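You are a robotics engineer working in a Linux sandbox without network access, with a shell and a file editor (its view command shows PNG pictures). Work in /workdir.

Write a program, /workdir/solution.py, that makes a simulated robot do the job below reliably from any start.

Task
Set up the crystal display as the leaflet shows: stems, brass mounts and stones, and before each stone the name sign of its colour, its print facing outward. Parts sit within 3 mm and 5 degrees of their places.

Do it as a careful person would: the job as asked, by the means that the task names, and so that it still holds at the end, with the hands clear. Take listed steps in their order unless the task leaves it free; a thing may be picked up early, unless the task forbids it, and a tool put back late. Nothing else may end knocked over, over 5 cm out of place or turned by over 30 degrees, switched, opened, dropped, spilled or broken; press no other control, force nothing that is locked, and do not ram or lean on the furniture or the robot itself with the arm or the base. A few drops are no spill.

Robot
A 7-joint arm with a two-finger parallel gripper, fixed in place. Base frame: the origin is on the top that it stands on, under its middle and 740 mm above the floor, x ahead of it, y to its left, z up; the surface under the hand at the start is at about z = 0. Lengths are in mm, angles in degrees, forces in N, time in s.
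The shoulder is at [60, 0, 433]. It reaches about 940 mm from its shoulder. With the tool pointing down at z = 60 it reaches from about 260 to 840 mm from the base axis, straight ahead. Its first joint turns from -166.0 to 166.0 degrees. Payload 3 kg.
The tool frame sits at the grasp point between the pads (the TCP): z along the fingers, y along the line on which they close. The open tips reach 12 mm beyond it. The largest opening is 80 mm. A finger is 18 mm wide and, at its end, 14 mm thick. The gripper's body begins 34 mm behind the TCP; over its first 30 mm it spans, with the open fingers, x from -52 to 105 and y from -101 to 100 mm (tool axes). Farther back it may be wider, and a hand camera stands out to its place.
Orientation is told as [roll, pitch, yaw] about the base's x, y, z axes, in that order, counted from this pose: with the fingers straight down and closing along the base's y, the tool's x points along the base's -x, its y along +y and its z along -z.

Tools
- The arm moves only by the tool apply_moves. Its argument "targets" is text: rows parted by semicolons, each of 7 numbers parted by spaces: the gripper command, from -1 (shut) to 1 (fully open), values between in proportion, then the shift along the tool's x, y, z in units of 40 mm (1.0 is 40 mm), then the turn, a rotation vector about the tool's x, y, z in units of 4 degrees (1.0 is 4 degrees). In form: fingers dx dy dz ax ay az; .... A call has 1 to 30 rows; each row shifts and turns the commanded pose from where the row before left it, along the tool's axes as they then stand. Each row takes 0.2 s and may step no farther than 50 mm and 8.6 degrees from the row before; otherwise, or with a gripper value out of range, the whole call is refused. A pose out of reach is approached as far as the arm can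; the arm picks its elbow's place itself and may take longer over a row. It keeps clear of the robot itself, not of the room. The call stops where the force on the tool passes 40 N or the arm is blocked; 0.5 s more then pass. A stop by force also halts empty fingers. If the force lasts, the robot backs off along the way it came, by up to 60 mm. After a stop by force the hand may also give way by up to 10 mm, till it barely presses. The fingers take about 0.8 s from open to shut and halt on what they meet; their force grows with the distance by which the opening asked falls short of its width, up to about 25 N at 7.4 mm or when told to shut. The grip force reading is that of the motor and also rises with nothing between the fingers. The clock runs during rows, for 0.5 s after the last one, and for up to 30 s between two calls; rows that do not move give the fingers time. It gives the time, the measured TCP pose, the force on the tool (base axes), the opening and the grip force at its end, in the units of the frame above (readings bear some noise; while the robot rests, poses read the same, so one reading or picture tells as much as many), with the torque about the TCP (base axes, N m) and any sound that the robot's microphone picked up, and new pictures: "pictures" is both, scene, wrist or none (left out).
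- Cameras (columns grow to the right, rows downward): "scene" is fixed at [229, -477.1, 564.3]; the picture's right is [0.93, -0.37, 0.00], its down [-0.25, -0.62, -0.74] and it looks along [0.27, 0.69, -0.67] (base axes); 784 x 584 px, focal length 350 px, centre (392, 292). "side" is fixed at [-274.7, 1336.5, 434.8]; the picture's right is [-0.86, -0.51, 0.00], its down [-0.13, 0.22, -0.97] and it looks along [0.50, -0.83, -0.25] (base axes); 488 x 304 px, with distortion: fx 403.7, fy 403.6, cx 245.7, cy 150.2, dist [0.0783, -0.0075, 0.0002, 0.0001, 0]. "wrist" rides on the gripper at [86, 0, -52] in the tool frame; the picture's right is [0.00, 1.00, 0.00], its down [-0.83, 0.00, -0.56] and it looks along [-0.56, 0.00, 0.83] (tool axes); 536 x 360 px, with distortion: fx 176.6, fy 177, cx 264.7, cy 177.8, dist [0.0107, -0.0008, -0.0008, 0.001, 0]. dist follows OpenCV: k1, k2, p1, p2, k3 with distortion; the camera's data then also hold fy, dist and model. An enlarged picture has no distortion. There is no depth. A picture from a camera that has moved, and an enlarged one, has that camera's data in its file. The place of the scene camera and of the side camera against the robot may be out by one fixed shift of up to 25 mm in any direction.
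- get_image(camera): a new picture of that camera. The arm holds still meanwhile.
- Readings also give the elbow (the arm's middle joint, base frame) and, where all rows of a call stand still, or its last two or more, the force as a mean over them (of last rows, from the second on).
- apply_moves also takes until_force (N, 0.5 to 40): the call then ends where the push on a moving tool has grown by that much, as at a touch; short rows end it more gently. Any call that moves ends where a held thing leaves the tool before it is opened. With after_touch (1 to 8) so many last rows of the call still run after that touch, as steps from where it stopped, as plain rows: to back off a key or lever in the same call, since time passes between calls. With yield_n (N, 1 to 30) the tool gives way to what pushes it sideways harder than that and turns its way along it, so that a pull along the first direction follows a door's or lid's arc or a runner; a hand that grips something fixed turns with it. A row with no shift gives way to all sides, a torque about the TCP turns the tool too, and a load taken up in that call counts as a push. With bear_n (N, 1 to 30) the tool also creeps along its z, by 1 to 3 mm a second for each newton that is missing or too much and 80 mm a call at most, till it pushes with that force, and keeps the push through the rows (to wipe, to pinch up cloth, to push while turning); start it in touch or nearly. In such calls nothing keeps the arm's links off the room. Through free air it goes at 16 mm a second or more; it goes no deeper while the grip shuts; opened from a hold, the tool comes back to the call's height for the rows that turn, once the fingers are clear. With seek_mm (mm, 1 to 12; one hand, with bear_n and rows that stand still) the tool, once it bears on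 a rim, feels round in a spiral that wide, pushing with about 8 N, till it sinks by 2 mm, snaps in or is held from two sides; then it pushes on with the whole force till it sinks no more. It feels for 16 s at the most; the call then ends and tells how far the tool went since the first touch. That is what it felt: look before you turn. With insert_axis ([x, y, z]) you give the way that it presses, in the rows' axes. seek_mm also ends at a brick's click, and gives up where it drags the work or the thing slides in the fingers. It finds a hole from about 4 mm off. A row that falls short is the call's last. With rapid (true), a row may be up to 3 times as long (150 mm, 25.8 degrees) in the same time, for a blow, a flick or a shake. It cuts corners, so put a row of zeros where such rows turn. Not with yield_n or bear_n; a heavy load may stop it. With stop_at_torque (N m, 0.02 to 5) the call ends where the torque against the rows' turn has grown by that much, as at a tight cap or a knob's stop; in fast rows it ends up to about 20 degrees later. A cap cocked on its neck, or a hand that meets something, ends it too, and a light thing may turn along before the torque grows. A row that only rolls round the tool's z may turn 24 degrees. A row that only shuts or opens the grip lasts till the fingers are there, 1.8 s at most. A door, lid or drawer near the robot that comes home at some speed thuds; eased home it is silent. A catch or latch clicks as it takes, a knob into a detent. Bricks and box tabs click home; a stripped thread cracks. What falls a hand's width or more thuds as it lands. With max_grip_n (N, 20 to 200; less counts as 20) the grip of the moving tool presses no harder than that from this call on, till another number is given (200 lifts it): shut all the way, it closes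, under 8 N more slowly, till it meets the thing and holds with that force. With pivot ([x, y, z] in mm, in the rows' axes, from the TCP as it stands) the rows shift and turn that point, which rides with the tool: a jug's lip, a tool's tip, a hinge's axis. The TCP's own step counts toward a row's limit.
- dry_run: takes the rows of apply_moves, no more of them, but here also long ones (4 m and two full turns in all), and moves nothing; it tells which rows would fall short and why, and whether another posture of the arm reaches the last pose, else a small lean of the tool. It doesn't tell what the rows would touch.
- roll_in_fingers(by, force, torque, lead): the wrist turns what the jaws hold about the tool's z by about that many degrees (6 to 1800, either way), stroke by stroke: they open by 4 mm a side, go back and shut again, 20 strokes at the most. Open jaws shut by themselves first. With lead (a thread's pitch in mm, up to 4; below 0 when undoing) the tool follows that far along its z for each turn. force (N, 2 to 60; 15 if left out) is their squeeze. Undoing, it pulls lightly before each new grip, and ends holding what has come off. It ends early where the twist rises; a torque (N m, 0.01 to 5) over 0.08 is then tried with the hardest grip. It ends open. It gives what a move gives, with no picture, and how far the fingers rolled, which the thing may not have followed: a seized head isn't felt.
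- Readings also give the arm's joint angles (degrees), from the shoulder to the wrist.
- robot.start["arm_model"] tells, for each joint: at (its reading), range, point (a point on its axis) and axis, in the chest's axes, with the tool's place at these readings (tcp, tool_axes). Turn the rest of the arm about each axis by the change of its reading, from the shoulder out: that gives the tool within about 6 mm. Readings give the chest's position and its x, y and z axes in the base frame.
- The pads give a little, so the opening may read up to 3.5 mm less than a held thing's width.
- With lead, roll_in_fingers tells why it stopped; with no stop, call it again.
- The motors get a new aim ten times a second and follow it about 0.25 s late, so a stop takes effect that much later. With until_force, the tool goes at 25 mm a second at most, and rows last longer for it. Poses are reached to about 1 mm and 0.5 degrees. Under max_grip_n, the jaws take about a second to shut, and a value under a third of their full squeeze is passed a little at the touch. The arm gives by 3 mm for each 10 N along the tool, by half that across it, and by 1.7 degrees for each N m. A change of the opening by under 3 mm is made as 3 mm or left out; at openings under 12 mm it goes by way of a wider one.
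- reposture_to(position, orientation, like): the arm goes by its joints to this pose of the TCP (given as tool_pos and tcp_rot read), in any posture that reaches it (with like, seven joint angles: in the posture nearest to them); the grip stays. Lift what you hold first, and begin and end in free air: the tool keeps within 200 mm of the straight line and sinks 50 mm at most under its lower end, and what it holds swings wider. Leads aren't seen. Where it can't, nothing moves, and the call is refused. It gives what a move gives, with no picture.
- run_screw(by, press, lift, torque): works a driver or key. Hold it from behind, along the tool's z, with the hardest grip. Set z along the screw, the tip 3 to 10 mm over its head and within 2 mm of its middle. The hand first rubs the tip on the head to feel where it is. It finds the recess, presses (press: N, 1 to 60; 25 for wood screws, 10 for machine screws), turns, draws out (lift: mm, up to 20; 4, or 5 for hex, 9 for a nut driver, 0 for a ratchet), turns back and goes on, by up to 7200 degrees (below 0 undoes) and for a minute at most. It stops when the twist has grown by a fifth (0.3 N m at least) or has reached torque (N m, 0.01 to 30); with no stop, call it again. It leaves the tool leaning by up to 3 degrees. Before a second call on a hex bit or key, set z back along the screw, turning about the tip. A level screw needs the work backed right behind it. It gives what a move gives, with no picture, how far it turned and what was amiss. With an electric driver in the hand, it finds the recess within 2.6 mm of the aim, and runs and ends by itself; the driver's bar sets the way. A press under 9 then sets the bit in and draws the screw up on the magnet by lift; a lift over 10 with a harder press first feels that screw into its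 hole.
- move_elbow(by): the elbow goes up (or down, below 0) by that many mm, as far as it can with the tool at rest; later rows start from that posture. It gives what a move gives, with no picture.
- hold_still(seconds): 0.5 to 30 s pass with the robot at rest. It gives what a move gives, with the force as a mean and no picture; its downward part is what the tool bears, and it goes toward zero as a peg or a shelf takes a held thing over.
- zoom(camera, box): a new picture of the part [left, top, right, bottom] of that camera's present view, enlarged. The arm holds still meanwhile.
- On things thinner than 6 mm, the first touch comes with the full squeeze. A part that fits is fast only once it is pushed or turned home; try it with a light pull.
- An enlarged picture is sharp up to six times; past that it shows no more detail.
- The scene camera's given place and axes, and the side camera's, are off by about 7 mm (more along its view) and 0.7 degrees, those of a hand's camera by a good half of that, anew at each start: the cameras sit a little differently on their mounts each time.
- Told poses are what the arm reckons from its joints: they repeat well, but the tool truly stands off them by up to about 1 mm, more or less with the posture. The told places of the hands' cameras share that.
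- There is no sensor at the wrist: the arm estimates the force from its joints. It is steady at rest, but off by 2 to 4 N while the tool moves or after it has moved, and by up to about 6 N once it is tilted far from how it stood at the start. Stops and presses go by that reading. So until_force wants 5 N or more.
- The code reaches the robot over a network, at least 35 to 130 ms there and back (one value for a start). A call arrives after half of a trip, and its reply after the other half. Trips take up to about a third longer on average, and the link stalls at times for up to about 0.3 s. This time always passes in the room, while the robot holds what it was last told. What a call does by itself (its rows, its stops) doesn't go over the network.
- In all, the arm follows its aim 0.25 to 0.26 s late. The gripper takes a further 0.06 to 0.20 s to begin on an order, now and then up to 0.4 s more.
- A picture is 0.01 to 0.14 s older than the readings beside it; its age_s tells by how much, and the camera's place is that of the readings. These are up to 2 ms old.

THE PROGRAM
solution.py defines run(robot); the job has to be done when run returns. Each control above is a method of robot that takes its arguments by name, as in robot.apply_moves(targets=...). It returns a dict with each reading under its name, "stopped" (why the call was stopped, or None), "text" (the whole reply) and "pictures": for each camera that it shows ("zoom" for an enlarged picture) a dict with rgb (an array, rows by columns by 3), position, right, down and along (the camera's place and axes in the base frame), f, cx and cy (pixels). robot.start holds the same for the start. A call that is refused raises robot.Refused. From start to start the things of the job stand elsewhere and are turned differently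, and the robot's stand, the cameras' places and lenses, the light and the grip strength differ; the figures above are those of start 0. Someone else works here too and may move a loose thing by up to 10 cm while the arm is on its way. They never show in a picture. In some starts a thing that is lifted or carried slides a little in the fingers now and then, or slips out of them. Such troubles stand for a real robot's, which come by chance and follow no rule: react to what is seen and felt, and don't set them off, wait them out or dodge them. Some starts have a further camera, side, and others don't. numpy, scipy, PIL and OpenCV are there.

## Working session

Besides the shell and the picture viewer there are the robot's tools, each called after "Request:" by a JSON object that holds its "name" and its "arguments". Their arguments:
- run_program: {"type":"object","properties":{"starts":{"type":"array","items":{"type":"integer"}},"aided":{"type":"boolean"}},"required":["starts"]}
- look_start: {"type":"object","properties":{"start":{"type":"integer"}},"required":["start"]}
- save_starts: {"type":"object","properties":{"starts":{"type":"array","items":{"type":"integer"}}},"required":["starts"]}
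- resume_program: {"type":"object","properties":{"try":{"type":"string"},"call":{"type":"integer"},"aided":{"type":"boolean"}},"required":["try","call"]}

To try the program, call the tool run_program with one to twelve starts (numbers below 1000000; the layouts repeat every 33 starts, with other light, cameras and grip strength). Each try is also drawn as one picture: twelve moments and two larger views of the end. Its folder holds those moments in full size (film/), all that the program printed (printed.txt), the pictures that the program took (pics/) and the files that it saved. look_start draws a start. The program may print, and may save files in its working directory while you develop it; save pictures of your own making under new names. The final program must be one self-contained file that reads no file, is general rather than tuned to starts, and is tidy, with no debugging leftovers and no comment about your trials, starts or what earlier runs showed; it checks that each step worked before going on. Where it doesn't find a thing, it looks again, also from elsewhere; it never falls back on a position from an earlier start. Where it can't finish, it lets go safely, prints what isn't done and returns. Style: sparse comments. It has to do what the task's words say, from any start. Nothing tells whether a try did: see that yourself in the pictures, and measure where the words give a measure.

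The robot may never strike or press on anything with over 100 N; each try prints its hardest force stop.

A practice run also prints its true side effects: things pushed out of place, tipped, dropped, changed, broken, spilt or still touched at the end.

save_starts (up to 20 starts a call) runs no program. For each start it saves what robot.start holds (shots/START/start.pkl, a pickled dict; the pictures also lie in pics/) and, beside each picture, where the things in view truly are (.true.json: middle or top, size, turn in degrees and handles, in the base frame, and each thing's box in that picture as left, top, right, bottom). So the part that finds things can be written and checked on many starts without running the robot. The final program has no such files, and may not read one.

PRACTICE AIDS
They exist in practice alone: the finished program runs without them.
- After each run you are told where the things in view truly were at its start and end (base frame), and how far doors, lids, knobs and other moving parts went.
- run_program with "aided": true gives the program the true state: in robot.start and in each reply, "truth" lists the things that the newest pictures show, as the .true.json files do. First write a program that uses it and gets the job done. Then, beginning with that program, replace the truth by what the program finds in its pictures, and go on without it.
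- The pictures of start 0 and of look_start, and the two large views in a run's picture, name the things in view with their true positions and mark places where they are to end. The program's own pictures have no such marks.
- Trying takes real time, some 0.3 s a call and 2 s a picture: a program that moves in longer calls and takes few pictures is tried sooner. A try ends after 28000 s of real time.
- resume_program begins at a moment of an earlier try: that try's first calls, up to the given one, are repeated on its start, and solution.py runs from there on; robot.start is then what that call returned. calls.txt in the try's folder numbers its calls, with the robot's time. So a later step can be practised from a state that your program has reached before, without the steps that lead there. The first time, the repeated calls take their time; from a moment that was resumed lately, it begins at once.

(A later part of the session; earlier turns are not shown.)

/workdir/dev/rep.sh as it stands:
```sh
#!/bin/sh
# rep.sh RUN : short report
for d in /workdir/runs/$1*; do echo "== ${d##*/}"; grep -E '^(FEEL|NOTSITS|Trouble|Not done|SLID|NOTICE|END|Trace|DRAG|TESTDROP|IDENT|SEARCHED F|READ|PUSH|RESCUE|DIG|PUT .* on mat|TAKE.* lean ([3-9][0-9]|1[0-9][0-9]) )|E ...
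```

```bash
cd /workdir && cat src/47_scene.py; cat dev/drops.py dev/log2.py dev/truthlog.py dev/log.py
```

```text
# ---------------------------------------------------------------- what stands where

class Thing:
    """A shape at a pose, which is counted from its holder if it sits in one."""

    def __init__(self, shape, T, kind=None, colour=None, holder=None):
        self.shape, self.kind, self.colour = shape, kind, colour
        self.holder, self.local, self.seat = holder, T, T if holder else None
        self.origin, self.trials, self.unread = [], 0, False

    @property
    def root(self):
        return self.holder.root if self.holder else self

    @property
    def home(self):
        """The pose if it and all under it sit true in their seats."""
        return self.holder.home @ self.seat if self.holder else self.local

    @property
    def fallen(self):
        return lean_of(self.T) > 30 or (not self.holder and (self.T[2, 3] > 5 or self.kind.name in ('sign', 'stem')))

    def rests_on(self, other):
        return self is other or bool(self.holder and self.holder.rests_on(other))

    @property
    def T(self):
        return self.holder.T @ self.local if self.holder else self.local

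    @T.setter
    def T(self, T):
        self.local = inv(self.holder.T) @ T if self.holder else T

    @property
    def blocks(self):
        return [b.moved(self.T) for b in self.shape.blocks]

    @property
    def points(self):
        return apply(self.T, self.shape.points)

    @property
    def middle(self):
        return apply(self.T, self.shape.middle)

    def __str__(self):
        size = '%d mm ' % self.shape.height if self.kind.name == 'stem' else ''
        return size + (self.colour + ' ' if self.colour else '') + self.kind.name


def hue_and_chroma(rgb, grey):
    level = np.float32((rgb + 6) / (grey + 6))
    hue = cv2.cvtColor(level.reshape(-1, 1, 3), cv2.COLOR_RGB2HSV)[:, 0, 0].reshape(level.shape[:-1])
    return hue, np.ptp(np.log(level), axis=-1)


def hue_misses(hue):
    return abs(wrap(np.asarray(hue)[..., None] - np.array(list(HUES.values()))))


def silhouette(shape, T, view, corner=(0, 0), size=None):
    mask = np.zeros((view.size if size is None else size)[::-1], np.uint8)
    for body in shape.bodies:
        uv = np.int32(8 * (view.project(apply(T, body)) - corner))
        cv2.fillConvexPoly(mask, cv2.convexHull(uv), 1, shift=3)
    return mask > 0


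def ways_in(axes, T, picks):
    """Twists of a thing at T that shift it along, or turn it about, the axes of another frame."""
    rel = inv(axes) @ T
    R, p = rel[:3, :3], rel[:3, 3]
    ways = np.block([[R, np.zeros((3, 3))], [np.radians(np.cross(np.eye(3), p)) @ R, R]])
    return ways[picks]


def level_ways(shape, T):
    return ways_in(pose(apply(T, shape.middle)), T, [0, 1, 5])


def may_be(kind, colour, seen):
    """Whether a part can show that colour; brass counts as yellow."""
    return seen == colour or (seen == 'yellow' and kind.name != 'stone')


class Blob(NamedTuple):
    view: View
    mask: np.ndarray
    filled: np.ndarray
    free: np.ndarray
    colour: str
    uv: np.ndarray
    spot: np.ndarray
    grain: float

    def overlap(self, shape, T):
        reach = int(95 / self.grain)
        low = np.maximum(self.uv.astype(int) - reach, 0)
        high = np.minimum(self.uv.astype(int) + reach, self.view.size)
        cut = np.s_[low[1]:high[1], low[0]:high[0]]
        drawn = silhouette(shape, T, self.view, low, high - low) & self.free[cut]
        hits = (drawn & self.mask[cut]).sum() * 0.4 + (drawn & self.filled[cut]).sum() * 0.6
        return hits / max((drawn | self.mask[cut]).sum(), 1)


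class Backdrop:
    """What a view should show of the mat and the wooden blocks, and where it shows something else."""

    def __init__(self, scene, view):
        self.view = view
        u, v = np.meshgrid(*[np.arange(0, n, 2) + 0.5 for n in view.size])
        ground = view.on_level(np.c_[u.ravel(), v.ravel()], 0)
        face, depth = np.where(scene.on_mat(ground, 3), 0, -1), np.ones(len(ground))
        wooden, clear = scene.things[1:], np.ones(len(ground), bool)
        for k, (block,) in enumerate(t.blocks for t in wooden):
            at = block.entry(view.eye, ground)
            hit = at < depth
            pts = apply(inv(block.T), view.eye + at[hit, None] * (ground[hit] - view.eye))
            face[hit], depth[hit] = 1 + 3 * k + (abs(pts) - block.half).argmax(1), at[hit]
            clear &= ~block.grown(3.5).hides(view.eye, ground)
        holes = [box(loop.min(0) - 2, loop.max(0) + 2).moved(t.T) for t in wooden for loop in t.shape.loops]
        others = scene.blocks(*wooden) + [b.moved(view.tool) for b in hand_blocks(view.opening)]
        for block in holes + [b.grown(3.5) for b in others]:
            i = np.nonzero(face >= 0)[0]
            face[i[block.entry(view.eye, ground[i]) < depth[i]]] = -1
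        self.face, self.depth, clear = (
            a.reshape(u.shape).repeat(2, 0).repeat(2, 1)[:view.size[1], :view.size[0]]
            for a in (face, np.float32(depth * np.linalg.norm(ground - view.eye, axis=1)), clear))
        self.bare = clear & (self.face == 0)
        self.grey = mat_colour(view.smooth[self.bare]) if self.bare.sum() > 400 else scene.mat
        self.grain = np.median(self.depth) / view.focal[0]
        self.odd = self.oddness()
        proof = np.where(self.odd, 1, np.where(self.face == 0, -1, -0.4)) * (self.face >= 0)
        self.proof = cv2.GaussianBlur(np.float32(proof), (0, 0), max(1.0, 1.5 / self.grain))

    def oddness(self):
        rgb, odd = self.view.smooth, self.face >= 0
        slack = np.ones((2 * int(2.5 / self.grain + 1.5) + 1,) * 2, np.uint8)
        for k in np.unique(self.face[odd]):
            near = cv2.dilate(np.uint8(self.face == k), slack) > 0
            d = np.log((rgb[near] + 6) / ((np.median(rgb[self.face == k], 0) if k else self.grey) + 6))
            if k:
                warm, green = d[:, 0] - d[:, 2], d[:, 1] - (d[:, 0] + d[:, 2]) / 2
                odd[near] &= (warm > 0.3) | (warm < -0.6) | (abs(green) > 0.12) | (d.min(1) > 0.3)
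            else:
                odd[near] &= (np.ptp(d, axis=1) > 0.33) | (d.min(1) > 0.83)
        return odd

    def backs(self, pts):
        """From -1 to 1, how far the view bears out that something is at each point."""
        uv = self.view.project(pts)
        open_to_view = np.linalg.norm(pts - self.view.eye, axis=-1) < self.view.sample(uv, self.depth) + 3
        return self.view.sample(uv, self.proof) * (open_to_view & self.view.inside(uv))

    def overlap(self, shape, T):
        drawn = silhouette(shape, T, self.view) & (self.face >= 0)
        labels = cv2.connectedComponents(np.uint8(ndimage.binary_opening(self.odd, np.ones((3, 3)))))[1]
        patch = np.isin(labels, labels[drawn]) & (labels > 0)
        return (drawn & patch).sum(), (drawn | patch).sum()

    def blobs(self, on_wood=False):
        """Patches of one colour that no known thing accounts for, the largest first."""
        view, names = self.view, list(HUES)
        free = self.face >= 0 if on_wood else self.bare
        hue, chroma = hue_and_chroma(view.smooth, self.grey)
        which = np.where(chroma > 0.2, hue_misses(hue).argmin(-1), names.index('yellow'))
        filled = ndimage.binary_fill_holes(free & self.odd)
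        found = []
        for k, colour in enumerate(names):
            mask = ndimage.binary_opening(filled & (which == k), np.ones((2, 2)))
            count, labels, stats, middles = cv2.connectedComponentsWithStats(np.uint8(ndimage.binary_fill_holes(mask)))
            for i in np.nonzero(stats[1:, cv2.CC_STAT_AREA] > 12)[0] + 1:
                ray = view.rays(middles[i])[0]
                far = np.median(self.depth[labels == i]) - 12 / max(-ray[2], 0.3)
                grain = far / view.focal[0]
                if stats[i, cv2.CC_STAT_AREA] * grain ** 2 > (130 if on_wood else 260):
                    found.append(Blob(view, labels == i, filled, free, colour, middles[i], view.eye + far * ray, grain))
        return sorted(found, key=lambda b: -b.mask.sum() * b.grain ** 2)


def trace(shape, spot, backdrops, blocks, count=300):
    """Unlike poses, the best first, at which a shape near a spot covers what the backdrops don't account for."""
    rng, skin = np.random.default_rng(0), shape.skin(56) - shape.middle
    blocks = [b for b in blocks if b.distance(spot) < shape.radius + 40]

    def worth(R, p):
        pts = skin @ R.as_matrix().transpose(0, 2, 1) + p[:, None]
        gap = np.min([b.distance(pts[:, :24]).min(1) for b in blocks], 0)
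        return np.mean([b.backs(pts).mean(1) for b in backdrops], 0) - 0.02 * np.minimum(abs(gap), 8)

    R = Rotation.random(count, rng)
    p = spot + rng.normal(0, 0.4 * shape.radius, (count, 3)) * [1, 1, 0.3]
    best = worth(R, p)
    for k, size in enumerate(np.geomspace(1.5, 0.1, 160)):
        steps = rng.normal(0, size, (count, 6)) * rng.integers(0, 2, (count, 6))
        other, elsewhere = Rotation.from_rotvec(steps[:, 3:] * 11 / shape.radius) * R, p + 7 * steps[:, :3]
        new = worth(other, elsewhere)
        R[new > best], p[new > best], best = other[new > best], elsewhere[new > best], np.maximum(new, best)
        if k % 20 == 19:
            order = np.argsort(-best)[np.arange(count) % (count * 3 // 4)]
            R, p, best = R[order], p[order], best[order]
    poses = []
    for i in np.argsort(-best):
        T = pose(p[i], R[i].as_matrix()) @ pose(-shape.middle)
        pts = apply(T, skin + shape.middle)
        if all(angle(T[:3, 2], U[:3, 2]) > 20 or tree.query(pts)[0].max() > 9 for U, tree in poses):
            poses.append((T, KDTree(pts)))
        if len(poses) == 4:
            break
    return [T for T, _ in poses]


class Scene:
    """The table with its fixed things and the parts found so far."""

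    def __init__(self, views):
        table, self.mat = find_table(views)
        self.table = table.T
        self.things, self.parts = [Thing(LEAFLET, find_leaflet(views, self.table, self.mat).T)], []
        for shape in (BASE, STEM_RACK, SIGN_RACK):
            self.things.append(Thing(shape, find_block(shape, views, self.table, self.mat, self.blocks()).T))
        self.leaflet, self.base, self.stem_rack, self.sign_rack = self.things
        self.room = [under(0), box((MAT_HALF[0] + 12, -2000, 0), (2000, 2000, 2000)).moved(self.table)]
        self.low = under(135)

    def blocks(self, *without):
        return STAND + [b for t in self.things + self.parts if t not in without for b in t.blocks]

    @contextlib.contextmanager
    def supposing(self, moves):
        """Puts things, for a while, at other poses or into other holders and seats."""
        before = {thing: (thing.holder, thing.local) for thing in moves}
        for thing, where in moves.items():
            thing.holder, thing.local = where if isinstance(where, tuple) else (None, where)
        try:
            yield
        finally:
            for thing, where in before.items():
                thing.holder, thing.local = where

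    def on_mat(self, pts, border=0.0):
        return (abs(apply(inv(self.table), pts)[..., :2]) < MAT_HALF - border).all(-1)

    def mat_in(self, view):
        pts = mat_grid(self.table, 0, 12.0, 10).reshape(-1, 3)
        pts = pts[view.sees(pts, self.blocks())]
        return mat_colour(view.colours(pts)) if len(pts) > 30 else self.mat

    def explain(self, blob, views):
        """The mount or stone, upright on the mat, that fits a blob best, with the score of that fit."""
        best = 0.0, None
        for kind, colour in LOOSE:
            if may_be(kind, colour, blob.colour):
                shape = kind.shape
                x, y, _ = blob.view.on_level(blob.uv, shape.middle[2])[0]
                T = max((upright(x, y, 0, yaw) for yaw in np.arange(0, 360 / len(kind.turns), 15)),
                        key=lambda T: blob.overlap(shape, T))
                middle = apply(T, shape.middle)
                near = sorted(views, key=lambda v: np.linalg.norm(v.eye - middle) / v.focal[0])
                near = [v for v in near if v.sees(middle[None], self.blocks())[0]][:3] or [blob.view]
                found = fit(shape, T, near, level_ways(shape, T), (12, 12, 12), self.blocks())
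                thing = Thing(shape, found.T, kind, colour)
                best = max(best, (found.score * blob.overlap(shape, found.T), thing), key=lambda b: b[0])
        return best

    def pose_of(self, kind, spot, backdrops):
        """How a part near a spot lies: the edges' score, the outline's overlap and the pose."""
        shape, views, blocks = kind.shape, [b.view for b in backdrops], self.blocks()

        def refined(T, spread):
            ways = ways_in(pose(apply(T, shape.middle), T[:3, :3]), T, range(6))
            found = fit(shape, T, views, ways, spread, blocks, lengthwise=True)
            both, either = np.sum([b.overlap(shape, found.T) for b in backdrops], 0)
            return found.score * min(1, found.seen / 0.8), both / max(either, 1), found.T

        def merit(guess):
            return guess[0] * (0.5 + guess[1])

        wide = (4, 4, 5, 10, 10, 10 if kind is SIGN else 180 / len(kind.turns))
        guesses = [refined(T, wide) for T in trace(shape, spot, backdrops, blocks + self.room)]
        T = max(guesses, key=merit)[2]
        guesses += [refined(T @ shape.over(axis), wide) for axis in (X, Y, Z)]
        score, overlap, T = refined(max(guesses, key=merit)[2], (2, 2, 2, 4, 4, 4))
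        return score, overlap, self.settled(kind, T)

    def settled(self, kind, T):
        """The pose laid flat on the top under it, if it nearly is so; a round part gets its y level."""
        shape, middle = kind.shape, apply(T, kind.shape.middle)
        faces = ConvexHull(shape.points).equations[:, :3] @ T[:3, :3].T
        lowest = faces[faces[:, 2].argmin()]
        flat = pose(middle, turn(unit(np.cross(lowest, -Z)), angle(lowest, -Z))) @ pose(-middle) @ T
        top = max([0.0] + [t.shape.height for t in self.things[1:] if t.blocks[0].hides(middle, middle - 200 * Z)])
        flat = shifted(flat, (top - apply(flat, shape.points)[:, 2].min()) * Z)
        if np.linalg.norm(apply(flat - T, shape.points), axis=1).max() < 3:
            T = flat
        return T @ upright(0, 0, 0, np.degrees(np.arctan2(T[2, 1], T[2, 0])) * kind.round)

DROP=dict(p=0.4,done=set(),rng=None,armed=None)
_take=Handler.take
def take(self,part,plan):
    _take(self,part,plan)
    if DROP['rng'] is None: DROP['rng']=np.random.default_rng(int(abs(self.scene.base.T[:2,3]).sum()*100))
    key=(part.kind.name,part.colour,part.shape.height,sum(p.part is not None for p in self.places))
    DROP['armed']=key not in DROP['done'] and DROP['rng'].random()<DROP['p'];DROP['done'].add(key)
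Handler.take=take
_follow=Surveyor.follow
def follow(self,way):
    if not(self.part and DROP['armed']) or len(way)<2: return _follow(self,way)
    DROP['armed']=False;rng=DROP['rng'];k=rng.integers(len(way)-1);f=rng.uniform(.05,.9);q=way[k]+f*(way[k+1]-way[k])
    if not _follow(self,way[:k+1]+[q]): return False
    arm=self.arm;d=unit((tool_pose(way[k+1])-arm.T)[:3,3]*[1,1,0])*12
    print('TESTDROP',self.part,arm.T[:3,3].round());arm.grip=float(np.clip((arm.opening+14)/40-1,-1,1));arm.slide(shifted(arm.T,d),step=4);arm.slide(shifted(arm.T,15*Z));arm.open_to(0)
    self.check_grip();return False
Surveyor.follow=follow

def _wrap(cls,name,before=None,after=None):
    f=getattr(cls,name)
    def g(self,*a,**k):
        if before: before(self,*a)
        r=f(self,*a,**k)
        if after: after(self,r,*a)
        return r
    setattr(cls,name,g)
clock=lambda s:'t=%.0f'%s.arm.reply['clock']
_wrap(Handler,'grasp',lambda s,p,plan:print('TAKE',p,p.T[:3,3].round(),'cost %.1f'%plan.cost,tuple(plan.grip),'tilt %d/%d'%(angle(plan.take.at[:3,2],-Z),angle(plan.leave.at[:3,2],-Z)),'lean %d'%lean_of(p.T),clock(s)))
_wrap(Handler,'put',lambda s,h,seat:print('PUT',s.part,((h.T@seat) if h else seat)[:3,3].round(1),'on',(h if h.kind else 'block') if h else 'mat',clock(s)))
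_wrap(Handler,'feel_in',None,lambda s,r,mouth,n:print('FEEL',s.part,r,(s.arm.T-mouth)[:3,3],'toolx',mouth[:2,0].round(1),'pecks',PECKS[0]))
_wrap(Handler,'check_hold',None,lambda s,r,v:print('SLID' if r else 'HOLD','#%d'%v.n,s.part,s.held[:3,3].round(1),versus(s.part.kind,s.part.colour,s.part.T)))
_wrap(Handler,'sits',None,lambda s,r,p,v:print('SITS' if r else 'NOTSITS',p,(p.T-p.home)[:3,3]+(p.T-p.home)[:3,:3]@p.shape.middle,'lean %.1f'%lean_of(p.T)))
_wrap(Handler,'drag',lambda s,h,d:print('DRAG',h,d,h.holder.T[:3,3],yaw_of(h.holder.T)),lambda s,r,h,d:print('DRAGGED',h.holder.T[:3,3],yaw_of(h.holder.T)))
_wrap(Surveyor,'notice',None,lambda s,r,v:r and print('NOTICE #%d'%v.n,s.scene.parts[-1],s.scene.parts[-1].T[:3,3].round()))
_wrap(Surveyor,'search',lambda s,k,c:print('SEARCH',k.name,c,'#%d'%len(SHOTS),clock(s)),lambda s,r,k,c:print('SEARCHED',r,'#%d'%len(SHOTS)))
_wrap(Surveyor,'read_sign',None,lambda s,r,p,v:print('READ',p,'unread' if p.unread else 'read','lean %.0f'%lean_of(p.T),'front',-p.T[:3,0].round(1)))
_wrap(Handler,'push',None,lambda s,r,p:print('PUSH',p,r,p.middle.round()))
_wrap(Builder,'rescue',lambda s,p,o:print('RESCUE',p,'real %.0f'%(time.time()-T0)))
_wrap(Builder,'dig_out',lambda s,p,*o:print('DIG',p,'real %.0f'%(time.time()-T0)))
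def snap(sc): return dict(table=sc.table,mat=sc.mat,things=[t.T for t in sc.things],parts=[(p.kind.name,p.shape.height,p.colour,p.T) for p in sc.parts])
def ident(sc,r,kind,spot,bd):
    m=apply(r[2],kind.shape.middle);colour=next((c for c,k in STONES.items() if k is kind),None)
    print('IDENT #%d'%bd[0].view.n,kind.name,colour or '','score %.2f ov %.2f'%r[:2],m.round(),versus(kind,colour,r[2]))
    IDENTS.append(([b.view.n for b in bd],spot,(kind.name,kind.shape.height,colour),snap(sc),r,true_of(kind,colour,m)))
_wrap(Scene,'pose_of',None,ident)
_wrap(Surveyor,'forget',lambda s,p:print('FORGET',p,p.T[:3,3].round(),clock(s)))
_wrap(Surveyor,'take_stock',None,lambda s,r:print('STOCK',r,'base',s.scene.base.T[:3,3],yaw_of(s.scene.base.T),[(str(p),p.T[:2,3].round().tolist()) for p in s.scene.parts if not p.holder],clock(s)))
PECKS=[0];BUILDER=[];_nt=next_try
def next_try(tried,spread):
    PECKS[0]=len(tried)+1;return _nt(tried,spread)
def run(robot):
    watch(robot);B=Builder(robot);BUILDER[:]=[B]
    try:
        try: B.build()
        except Trouble as t: print('Not done:',t)
        B.finish();print('BASE',B.scene.base.T[:3,3],yaw_of(B.scene.base.T))
    except Exception: print(traceback.format_exc())
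    dump(B)

KNOWN={};LAST=[]
def true_of(kind,colour,p):
    c=[t for t in LAST if kind.name in t['name'] and (colour or '') in t['name']]
    return min(c,key=lambda t:np.linalg.norm(t['centre']-p)) if c else None
def versus(kind,colour,T):
    m=apply(T,kind.shape.middle);t=true_of(kind,colour,m)
    return 'err %s lean %.0f/%d'%((m-t['centre']).round(1),lean_of(T),t['tilt']) if t else 'lean %.0f/?'%lean_of(T)
def watch(robot):
    def note(r):
        if r.get('truth'): LAST[:]=r['truth']
        for t in r.get('truth') or []:
            c=np.array(t['centre']);L=KNOWN.setdefault(t['name'],[])
            if not L or min(np.linalg.norm(c-p) for p in L)>3:
                if L: print('      truth',t['name'],c,'yaw',t['yaw'],'tilt',t['tilt'])
                L.append(c)
    note(robot.start)
    for name in ('zoom','get_image','apply_moves','reposture_to'):
        def mk(f,name):
            def g(**k):
                r=f(**k);note(r)
                if 'heard' in r['text'] or 'sound' in r['text'] or 'microph' in r['text']: print('      SOUND',{k:v for k,v in r.items() if 'sound' in k or 'hear' in k})
                return r
            return g
        setattr(robot,name,mk(getattr(robot,name),name))


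import pickle,time,traceback,sys
np.set_printoptions(suppress=True,precision=2,linewidth=160)
_look=Arm.look;SHOTS=[];IDENTS=[];FITS=[];T0=time.time()
def look(self,around=None,border=1.15):
    v=_look(self,around,border);v.n=len(SHOTS);d=v.__dict__.copy();del d['smooth'];d['rgb']=cv2.imencode('.png',v.rgb)[1] if v.n<0 else v.rgb;SHOTS.append(('',d));return v
Arm.look=look
SHAPES={id(BASE):'BASE',id(STEM_RACK):'STEM_RACK',id(SIGN_RACK):'SIGN_RACK',id(LEAFLET):'LEAFLET',id(SIGN.shape):'SIGN.shape',id(MOUNT.shape):'MOUNT.shape'}
SHAPES.update({id(k.shape):'STEMS[%d].shape'%n for n,k in STEMS.items()});SHAPES.update({id(k.shape):'STONES["%s"].shape'%n for n,k in STONES.items()})
_fit=fit
def fit(shape,T,views,ways,spread,blocks=(),trust=None,lengthwise=False):
    f=_fit(shape,T,views,ways,spread,blocks,trust,lengthwise);who=sys._getframe(1).f_code.co_name
    if who in('refit','refined'): who=sys._getframe(2).f_code.co_name
    if who[0]!='<' and who not in('explain','count_stems','find_block','pose_of'):
        v=views[-1];name=SHAPES.get(id(shape),'?')
        FITS.append((v.n,who,name,T,f.T,np.array(ways),spread,trust,list(map(tuple,blocks)),v.T))
        A=v.tool[:3,:3].T if 'hold' in who else np.eye(3)
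        print('   fit#%d %s %s score %.2f seen %.2f d'%(v.n,who,name[:14],f.score,f.seen),A@(apply(f.T,shape.middle)-apply(T,shape.middle)),A@rotvec(f.T[:3,:3]@T[:3,:3].T))
    return f
_slide=Arm.slide
def slide(self,goal,step=20.0,rest=0,**o):
    a=self.T;r=_slide(self,goal,step,rest,**o)
    print('   slide',goal[:3,3]-a[:3,3],o or '','miss',self.T[:3,3]-goal[:3,3],'F',self.force.round(1),'w %.1f'%self.opening,self.stopped or '',self.reply.get('sound') or '')
    return r
Arm.slide=slide
_hop=Arm.hop
def hop(self,q):
    if not hasattr(self.robot,'_rp'):
        rp=self.robot._rp=self.robot.reposture_to
        def wrapped(**k):
            try: return rp(**k)
            except Exception as e: print('   REFUSED',e,self.q.round(),np.round(k['like']),np.round(k['position']),np.round(k['orientation']));raise
        self.robot.reposture_to=wrapped
    r=_hop(self,q)
    if not r or abs(self.q-q).max()>10: print('   hop',r,(self.q-q).round(),self.stopped)
    return r
Arm.hop=hop
def dump(S):
    sc=S.scene
    pickle.dump((SHOTS,S.arm.error,dict(table=sc.table,mat=sc.mat,things=[t.T for t in sc.things],parts=[(p.kind.name,p.shape.height,p.colour,p.T) for p in sc.parts]),FITS,IDENTS),open('shots.pkl','wb'))
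    print('END real %.0f clock %.0f'%(time.time()-T0,S.arm.reply['clock']));print('\n'*3000)
_ex=Scene.explain
def explain(self,blob,views,*a):
    s,t=_ex(self,blob,views,*a)
    if len(views)==1 and t: print('   blob#%d'%blob.view.n,blob.colour,'%.2f'%s,t,t.T[:3,3].round(1),round(yaw_of(t.T)),'tilt %d'%angle(t.T[:3,2],Z))
    return s,t
Scene.explain=explain
_pm=Surveyor.print_misses
def pm(self,sign,view):
    r=_pm(self,sign,view);print('   print#%d'%view.n,None if r is None else r.round());return r
Surveyor.print_misses=pm
```

```bash
cd /workdir && dev/rep.sh 020_start35 150 90; dev/rep.sh 020_start44 150 60
```

```text
== 020_start35
NOTICE #15 pink stone [ 632. -355. 0.]
NOTICE #16 blue stone [ 709. -251. 0.]
NOTICE #17 purple stone [ 849. -290. 0.]
NOTICE #18 mount [262. -17. 0.]
NOTICE #19 mount [447. 153. 0.]
NOTICE #20 mount [456. 358. 0.]
NOTICE #21 mount [124. 299. 0.]
1 Trouble: the purple sign stayed behind
1 1 SLID #48 pink sign [-5.4 -0.5 28. ] err [-0.3 -0.7 0.1] lean 1/0
1 1 TESTDROP 120 mm stem [332. 284. 250.]
IDENT #62 stem score 0.11 ov 0.17 [ 89. 245. 13.] err [-154.7 -86.7 -43.7] lean 74/0
IDENT #66 stem score 0.76 ov 0.88 [301. 265. 42.] err [0.6 0.2 1. ] lean 90/90
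TAKE 120 mm stem [260. 221. 42.] cost 5.1 tilt 30/60 lean 90
1 1 TESTDROP 90 mm stem [291. 295. 164.]
IDENT #85 stem score 0.10 ov 0.09 [ 55. 256. 19.] err [-236.3 -38. -62.6] lean 92/0
IDENT #89 stem score 0.05 ov 0.18 [ 25. 247. 16.] err [-266.1 -46.8 -66.4] lean 84/0
IDENT #92 stem score 0.78 ov 0.88 [291. 294. 82.] err [-0.1 0. 0. ] lean 180/0
RESCUE 90 mm stem real 428
PUSH 90 mm stem True [358. 367. 83.]
IDENT #96 stem score 0.10 ov 0.14 [ 42. 245. 14.] err [-252.6 -65.7 -68.1] lean 94/0
IDENT #100 stem score 0.80 ov 0.87 [294. 311. 82.] err [-0.5 -0. 0. ] lean 0/0
1 1 1 1 1 TESTDROP mount [439. 105. 135.]
IDENT #137 mount score 0.42 ov 0.86 [442. 94. 17.] err [ 85.9 29.4 -58.2] lean 11/0
IDENT #140 mount score 0.42 ov 0.99 [442. 96. 13.] err [ 85.8 31.1 -61.9] lean 0/0
IDENT #144 mount score 0.09 ov 0.00 [ 552. -166. 12.] err [ 19.9 -56. -63.3] lean 122/0
IDENT #148 mount score 0.39 ov 0.00 [355. 71. 96.] err [-0.6 5.8 20.9] lean 25/0
IDENT #152 mount score 0.17 ov 0.19 [ 74. 237. 22.] err [-49.6 -62.6 9.3] lean 165/0
IDENT #155 mount score 0.10 ov 0.32 [ 471. -169. 30.] err [-60.8 -59.2 -44.7] lean 20/0
IDENT #160 mount score 0.35 ov 0.91 [440. 94. 23.] err [ 83.8 29. -52.3] lean 145/0
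IDENT #166 mount score 0.25 ov 0.00 [ 529. -115. 99.] err [-2.8 -5.2 23.9] lean 152/0
IDENT #170 mount score 0.07 ov 0.30 [ 88. 257. 30.] err [-36. -42.6 17. ] lean 40/0
IDENT #175 mount score 0.18 ov 0.26 [156. 73. 69.] err [-200.3 8. -5.8] lean 167/0
IDENT #180 mount score 0.09 ov 0.22 [-72. 230. 15.] err [-195.5 -69.7 2.2] lean 16/0
IDENT #183 mount score 0.13 ov 0.67 [-198. 46. 24.] err [-321.5 -254. 11.4] lean 120/0
SEARCHED False #189
NOTICE #189 mount [441. 94. 0.]
Trouble: things have been moved
1 1 TESTDROP mount [410. 110. 172.]
IDENT #206 mount score 0.41 ov 0.15 [ 96. 277. 21.] err [-259.9 212.4 -54.2] lean 16/0
IDENT #209 mount score 0.66 ov 0.96 [428. 132. 16.] err [-0.8 0.6 -0.2] lean 69/69
TAKE mount [421. 121. 11.] cost 3.7 tilt 19/50 lean 69
1 TESTDROP purple stone [375. 64. 190.]
IDENT #223 stone purple score 0.66 ov 0.93 [494. 73. 13.] err [-0.1 0.4 -0.2] lean 91/91
TAKE purple stone [461. 73. 13.] cost 7.8 tilt 35/55 lean 90
1 1 1 TESTDROP blue stone [ 650. -193. 214.]
IDENT #249 stone blue score 0.68 ov 0.97 [ 647. -104. 21.] err [0.7 0.3 0.3] lean 120/120
RESCUE blue stone real 1145
TAKE blue stone [ 665. -128. 39.] cost 2.1 tilt 9/9 lean 120
PUT blue stone [ 367.1 -281.2 52.4] on mat
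IDENT #257 stone blue score 0.78 ov 0.98 [ 357. -268. 11.] err [ 0.7 -0.1 0.5] lean 91/91
TAKE blue stone [ 331. -245. 11.] cost 4.6 tilt 40/50 lean 90
2 TESTDROP green stone [ 764. -105. 185.]
IDENT #270 stone green score 0.57 ov 0.93 [684. -75. 20.] err [0.6 0.5 2.7] lean 95/94
TAKE green stone [ 698. -100. 22.] cost 12.3 tilt 24/70 lean 94
IDENT #277 stone green score 0.59 ov 0.94 [683. -76. 18.] err [0.2 0.5 0.7] lean 92/94
TAKE green stone [702. -98. 19.] cost 12.2 tilt 21/70 lean 91
1 END real 1317 clock 1860
== 020_start44
NOTICE #15 blue stone [ 437. -275. 0.]
NOTICE #16 yellow stone [ 708. -349. 0.]
NOTICE #17 purple stone [ 784. -132. 0.]
NOTICE #18 mount [424. 175. 0.]
NOTICE #19 mount [391. 362. 0.]
NOTICE #20 mount [311. 410. 0.]
NOTICE #21 mount [ 90. 415. 0.]
NOTICE #22 mount [ 53. 294. 0.]
1 1 1 1 TESTDROP blue sign [ 617. -116. 125.]
IDENT #53 sign score 0.75 ov 0.71 [ 622. -119. 37.] err [1.3 0.8 0. ] lean 0/0
READ blue sign read lean 0 front [-0.7 -0.7 -0. ]
1 1 1 1 1 TESTDROP 60 mm stem [283. 291. 141.]
IDENT #90 stem score 0.72 ov 0.90 [283. 287. 67.] err [-81.7 230.2 8. ] lean 0/0
SLID #96 60 mm stem [10.6 -0.1 64.6] err [-43.8 42.4 37.5] lean 0/0
1 1 IDENT #110 mount score 0.61 ov 0.97 [442. 440. 13.] err [-0.7 -0.4 0.1] lean 0/0
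1 TESTDROP mount [390. 141. 160.]
IDENT #123 mount score 0.00 ov 0.00 [ 430. -117. 46.] err [-65.8 -41.9 -28.9] lean 71/0
IDENT #127 mount score 0.62 ov 0.96 [465. 172. 16.] err [144.4 71.9 -59.2] lean 69/0
TAKE mount [460. 161. 11.] cost 5.4 tilt 0/70 lean 69
1 IDENT #140 mount score 0.23 ov 0.70 [ 55. 291. 19.] err [ 3.1 -1.8 5.9] lean 127/0
IDENT #145 mount score 0.67 ov 0.00 [-64. 168. 52.] err [-116.5 -125.2 39.1] lean 146/0
IDENT #151 mount score 0.05 ov 0.00 [314. 42. 53.] err [ -7.5 -58.1 -21.9] lean 99/0
IDENT #154 mount score 0.00 ov 0.00 [427. 44. 48.] err [105.7 -56. -27.4] lean 91/0
IDENT #169 mount score 0.23 ov 0.68 [805. 131. 15.] err [308.9 206.2 -60.2] lean 150/0
SEARCHED False #172
NOTICE #172 mount [ 52. 293. 0.]
Trouble: things have been moved
IDENT #177 mount score 0.62 ov 0.93 [ 30. 302. 16.] err [ 0.4 -0.6 -0.2] lean 69/69
TAKE mount [ 42. 298. 11.] cost 7.8 tilt 40/30 lean 69
TESTDROP mount [263. 278. 136.]
IDENT #184 mount score 0.73 ov 0.96 [200. 217. 13.] err [ -67.2 -51.9 -111.9] lean 180/48
RESCUE mount real 774
TAKE mount [200. 217. 26.] cost 13.3 tilt 45/39 lean 180
PUT mount [349.7 458.1 35.7] on mat
IDENT #192 mount score 0.10 ov 0.27 [ 77. 255. 21.] err [ -13. -161.3 8.5] lean 155/0
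IDENT #195 mount score 0.71 ov 0.97 [349. 470. 16.] err [ 0.1 0. -0.2] lean 69/69
TAKE mount [349. 458. 11.] cost 5.9 tilt 0/70 lean 69
SLID #201 mount [17.6 0.1 19.8] err [ 3.7 0.6 -1.5] lean 29/26
1 1 1 1 1 1 TESTDROP green stone [424. 15. 244.]
IDENT #239 stone green score 0.53 ov 0.93 [529. 50. 18.] err [-0.2 -0.1 0.6] lean 94/94
RESCUE green stone real 1064
TAKE green stone [515. 75. 20.] cost 4.3 tilt 5/5 lean 94
IDENT #245 stone green score 0.55 ov 0.93 [529. 50. 18.] err [-0.2 -0.1 0.9] lean 96/94
RESCUE green stone real 1092
TAKE green stone [515. 75. 21.] cost 5.1 tilt 18/18 lean 96
PUT green stone [ 341.1 -298.7 36.8] on mat
IDENT #253 stone green score 0.54 ov 0.95 [ 349. -271. 17.] err [-0. 0. 0.4] lean 96/94
TAKE green stone [ 341. -298. 20.] cost 6.0 tilt 35/60 lean 95
 REFUSED it found no way there; nothing moved [ -2. -10. -30. 166. -24. -26. -98.] [ -2. 3. -8. 150. -23. 18. -129.] [522. -69. 253.] [ 1. 13. 141.]
1 END real 1193 clock 1594
```

```bash
cd /workdir && dev/rep.sh 020_start47 150 2000 | grep -v 'IDENT.*score 0\.[0-2]' | head -130
```

```text
== 020_start47
NOTICE #15 purple stone [ 114. -459. 0.]
NOTICE #16 yellow stone [ 92. -296. 0.]
NOTICE #17 blue stone [ 383. -489. 0.]
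NOTICE #18 pink stone [ 344. -372. 0.]
NOTICE #19 mount [ 463. -110. 0.]
NOTICE #20 mount [558. 5. 0.]
NOTICE #21 mount [862. 132. 0.]
NOTICE #22 mount [618. 166. 0.]
NOTICE #23 mount [423. 283. 0.]
IDENT #28 sign score 0.37 ov 0.54 [ 254. -150. 11.] err [ 8.6 -8.6 9.1] lean 116/90
IDENT #34 sign score 0.37 ov 0.00 [131. -28. 63.] err [-54.7 154.2 34.6] lean 82/0
IDENT #42 sign score 0.48 ov 0.00 [107. 85. 49.] err [-137.5 226.4 46.6] lean 122/90
IDENT #46 sign score 0.67 ov 0.75 [ 510. -421. 2.] err [ 301.1 -163.3 -26. ] lean 90/0
READ green sign unread lean 90 front [-0. 0. -1.]
RESCUE green sign real 181
PUSH green sign False [ 510. -421. 2.]
DIG green sign real 192
PUSH green sign False [ 510. -421. 2.]
1 TESTDROP yellow sign [ 255. -104. 126.]
IDENT #59 sign score 0.34 ov 0.27 [ 229. -150. 22.] err [-16.1 -8.7 19.5] lean 138/90
IDENT #69 sign score 0.39 ov 0.00 [ 82. 101. 52.] err [-163.4 242. 50. ] lean 156/90
IDENT #78 sign score 0.44 ov 0.30 [ 243. -138. 19.] err [-1.7 3.1 16.9] lean 93/90
SEARCHED False #92
IDENT #93 sign score 0.37 ov 0.27 [ 226. -151. 22.] err [-18.5 -9.7 20.3] lean 139/90
IDENT #96 sign score 0.45 ov 0.00 [ 91. 107. 52.] err [-154.4 247.7 49.8] lean 59/90
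IDENT #105 sign score 0.43 ov 0.60 [ 237. -150. 8.] err [-7.8 -8.5 6.1] lean 78/90
IDENT #109 sign score 0.30 ov 0.00 [628. 160. 48.] err [175.4 56.3 7.9] lean 33/0
SEARCHED False #130
TESTDROP pink sign [404. -51. 122.]
IDENT #134 sign score 0.37 ov 0.28 [ 227. -151. 23.] err [-18.5 -9.7 20.7] lean 138/90
IDENT #137 sign score 0.55 ov 0.00 [ 70. 109. 50.] err [-174.7 249.7 47.8] lean 17/90
IDENT #145 sign score 0.76 ov 0.86 [401. -48. 49.] err [-0.8 -0. 0. ] lean 0/0
READ pink sign unread lean 0 front [-0.6 0.8 0. ]
1 READ pink sign read lean 0 front [-0.7 0.7 -0. ]
NOTICE #154 yellow stone [ 223. -147. 0.]
Trouble: things have been moved
NOTICE #155 yellow stone [ 92. -298. 0.]
Trouble: things have been moved
NOTICE #156 yellow stone [ 223. -146. 0.]
Trouble: things have been moved
NOTICE #157 yellow stone [ 92. -298. 0.]
Trouble: things have been moved
NOTICE #158 yellow stone [ 223. -146. 0.]
Trouble: things have been moved
NOTICE #159 yellow stone [ 92. -298. 0.]
Trouble: things have been moved
NOTICE #160 yellow stone [ 223. -147. 0.]
Trouble: things have been moved
NOTICE #161 yellow stone [ 92. -298. 0.]
Trouble: things have been moved
NOTICE #162 yellow stone [ 223. -147. 0.]
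Trouble: things have been moved
NOTICE #163 yellow stone [ 92. -298. 0.]
Trouble: things have been moved
NOTICE #164 yellow stone [ 223. -146. 0.]
Trouble: things have been moved
NOTICE #165 yellow stone [ 92. -298. 0.]
Trouble: things have been moved
RESCUE green sign real 605
PUSH green sign False [ 510. -421. 2.]
DIG green sign real 620
PUSH green sign False [ 510. -421. 2.]
IDENT #167 sign score 0.34 ov 0.27 [ 228. -150. 22.] err [-16.5 -8.7 19.5] lean 138/90
IDENT #177 sign score 0.42 ov 0.30 [ 243. -138. 20.] err [-1.8 3.1 17.6] lean 90/90
IDENT #182 sign score 0.37 ov 0.30 [ 241. -138. 18.] err [-3.6 3.1 15.7] lean 96/90
SEARCHED False #199
NOTICE #199 yellow stone [ 223. -146. 0.]
Trouble: things have been moved
NOTICE #200 yellow stone [ 92. -298. 0.]
Trouble: things have been moved
NOTICE #201 yellow stone [ 223. -146. 0.]
Trouble: things have been moved
NOTICE #202 yellow stone [ 92. -298. 0.]
Trouble: things have been moved
NOTICE #203 yellow stone [ 224. -146. 0.]
Trouble: things have been moved
NOTICE #204 yellow stone [ 92. -298. 0.]
Trouble: things have been moved
NOTICE #205 yellow stone [ 224. -145. 0.]
Trouble: things have been moved
NOTICE #206 yellow stone [ 92. -298. 0.]
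Trouble: things have been moved
NOTICE #207 yellow stone [ 224. -146. 0.]
Trouble: things have been moved
NOTICE #208 yellow stone [ 92. -298. 0.]
Trouble: things have been moved
NOTICE #209 yellow stone [ 224. -145. 0.]
Trouble: things have been moved
NOTICE #210 yellow stone [ 92. -298. 0.]
Trouble: things have been moved
RESCUE green sign real 771
PUSH green sign False [ 510. -421. 2.]
DIG green sign real 787
PUSH green sign False [ 510. -421. 2.]
IDENT #212 sign score 0.34 ov 0.30 [ 239. -138. 22.] err [-6.1 2.7 19.7] lean 84/90
IDENT #218 sign score 0.41 ov 0.30 [ 243. -140. 22.] err [-2.2 0.9 19.6] lean 93/90
IDENT #225 sign score 0.49 ov 0.00 [103. 103. 55.] err [-141.8 244.1 52.9] lean 38/90
IDENT #233 sign score 0.63 ov 0.57 [ 213. -153. 20.] err [-31.9 -12.4 17.9] lean 100/90
READ yellow sign read lean 100 front [-0.1 0.2 1. ]
RESCUE yellow sign real 886
PUSH yellow sign False [ 213. -153. 20.]
DIG yellow sign real 894
TESTDROP blue sign [ 204. -234. 123.]
IDENT #241 sign score 0.31 ov 0.10 [ 206. -224. 49.] err [ 3.1 10.1 11.9] lean 123/0
IDENT #247 sign score 0.61 ov 0.88 [ 245. -142. 2.] err [-0.3 -0.5 0. ] lean 90/90
READ blue sign read lean 90 front [-0. 0. 1.]
RESCUE yellow sign real 954
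PUSH yellow sign False [ 213. -153. 20.]
DIG yellow sign real 962
PUSH yellow sign False [ 213. -153. 20.]
RESCUE blue sign real 965
PUSH blue sign False [ 245. -142. 2.]
DIG blue sign real 975
PUSH blue sign False [ 245. -142. 2.]
1 1 1 TESTDROP 60 mm stem [ 400. -110. 136.]
IDENT #275 stem score 0.70 ov 0.93 [419. -72. 5.] err [-0.1 -0.5 -0. ] lean 90/90
RESCUE 60 mm stem real 1120
PUSH 60 mm stem True [436. -49. 6.]
IDENT #279 stem score 0.58 ov 0.00 [ 97. 107. 43.] err [-261.5 171.2 -16.1] lean 89/0
IDENT #285 stem score 0.76 ov 0.91 [429. -52. 5.] err [-0.3 0.1 -0. ] lean 90/90
RESCUE 60 mm stem real 1170
PUSH 60 mm stem False [429. -52. 5.]
1 RESCUE 60 mm stem real 1210
PUSH 60 mm stem False [429. -52. 5.]
DIG 60 mm stem real 1215
PUT mount [276.2 302.7 0. ] on mat
RESCUE 60 mm stem real 1241
PUSH 60 mm stem False [429. -52. 5.]
DIG 60 mm stem real 1246
```

```bash
cd /workdir && ls runs/020_start47 runs/020_start47/film | head -40; ls runs | tail -20
```

```text
runs/020_start47:
calls.txt
film
film.png
pics
printed.txt
shots.pkl
solution.py

runs/020_start47/film:
00_0s.png
01_85s.png
02_251s.png
03_482s.png
04_935s.png
05_1292s.png
06_1962s.png
07_2681s.png
08_3299s.png
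09_3864s.png
10_4751s.png
11_5418s.png
017_start11
017_start3
018_start11
018_start2
018_start3
019_start0
019_start1
019_start10
019_start13
019_start14
019_start16
019_start18
019_start4
019_start5
019_start7
019_start8
019_start9
020_start35
020_start44
020_start47
```

```bash
cd /workdir && grep -nE '^(TAKE|PUT|Trouble|SLID|HOLD|FORGET|SEARCH|STOCK|TESTDROP|      truth|      SOUND)' runs/020_start47/printed.txt | cut -c1-200 | head -50
```

```text
1:      truth brass mount [423. 284.  13.] yaw -127.0 tilt 0
2:      truth brass mount [617. 167.  13.] yaw -62.0 tilt 0
3:      truth medium brass stem [657.  72.  57.] yaw -139.0 tilt 0
4:      truth brass mount [ 463. -110.   13.] yaw 113.0 tilt 0
44:STOCK [('purple', 60), ('pink', 90), ('green', 120), ('blue', 90), ('yellow', 60)] base [388.96  -7.2    0.  ] -45.0281734802614 [('purple stone', [114.0, -459.0]), ('yellow stone', [92.0, -296.0])
45:TAKE green sign [ 163. -104.   11.] cost 25.3 (90, 28, 4, 3, 17, (0, 6), 0.0) tilt 40/39 lean 0 t=106
54:      truth green name sign [ 162. -105.   46.] yaw -163.0 tilt 0
57:PUT green sign [364.9  16.9  23. ] on block t=133
58:      truth green name sign [ 245. -141.    2.] yaw -85.0 tilt 90
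61:Trouble: the green sign is not where it was
62:FORGET green sign [ 250. -110.   39.] t=136
63:SEARCH sign green #27 t=136
73:SEARCHED True #49
78:TAKE purple sign [ 186. -182.   10.] cost 4.8 (90, 28, 4, 0, 0, (0, 0), 0.0) tilt 40/39 lean 0 t=235
90:      truth purple name sign [ 186. -182.   45.] yaw -163.0 tilt 0
92:      truth purple name sign [ 185. -182.  115.] yaw -163.0 tilt 0
94:PUT purple sign [452.7 104.5  23. ] on block t=270
95:      truth purple name sign [ 367. -116.  112.] yaw -149.0 tilt 4
96:      truth purple name sign [460. 113. 109.] yaw -135.0 tilt 0
100:HOLD #52 purple sign [-17.6  -0.2  22.3] err [ 1.2 -0.1 -0.6] lean 0/0
102:      truth purple name sign [453. 105.  72.] yaw -135.0 tilt 0
107:HOLD #53 purple sign [-17.7   0.1  22.2] err [ 1.1  0.5 -0.8] lean 1/0
109:      truth purple name sign [453. 104.  52.] yaw -135.0 tilt 1
111:      truth purple name sign [452. 104.  46.] yaw -135.0 tilt 1
114:      truth purple name sign [453. 104.  40.] yaw -135.0 tilt 1
122:TAKE yellow sign [ 175. -143.   10.] cost 6.2 (90, 28, 4, 1, 0, (0, 6), 0.0) tilt 45/45 lean 0 t=288
136:PUT yellow sign [277.7 -70.4  22.8] on block t=310
137:TESTDROP yellow sign [ 255. -104.  126.]
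142:Trouble: the yellow sign is not where it was
143:FORGET yellow sign [259. -97. 109.] t=316
144:SEARCH sign yellow #58 t=316
152:SEARCHED False #92
153:SEARCH sign yellow #92 t=482
162:SEARCHED False #130
163:TAKE pink sign [ 210. -259.   10.] cost 2.8 (90, 28, 4, 0, 0, (0, 0), 0.0) tilt 10/9 lean 0 t=683
175:      truth pink name sign [ 209. -259.   46.] yaw -163.0 tilt 1
177:      truth pink name sign [ 209. -258.  115.] yaw -163.0 tilt 1
179:PUT pink sign [409.4  61.   22.8] on block t=705
180:      truth pink name sign [403. -51. 111.] yaw -142.0 tilt 1
181:TESTDROP pink sign [404. -51. 122.]
182:      truth pink name sign [401. -48.  49.] yaw -143.0 tilt 1
187:Trouble: the pink sign is not where it was
188:FORGET pink sign [405. -40. 109.] t=712
189:SEARCH sign pink #133 t=712
199:SEARCHED True #148
200:TAKE pink sign [401. -48.  32.] cost 1.0 (90, 28, 4, 0, 0, (0, 0), 0.0) tilt 0/0 lean 0 t=784
209:      truth pink name sign [401. -49.  59.] yaw -143.0 tilt 0
211:      truth pink name sign [402. -48. 109.] yaw -143.0 tilt 0
213:PUT pink sign [409.4  61.   22.8] on block t=803
214:      truth pink name sign [409.  61. 110.] yaw -135.0 tilt 0
```

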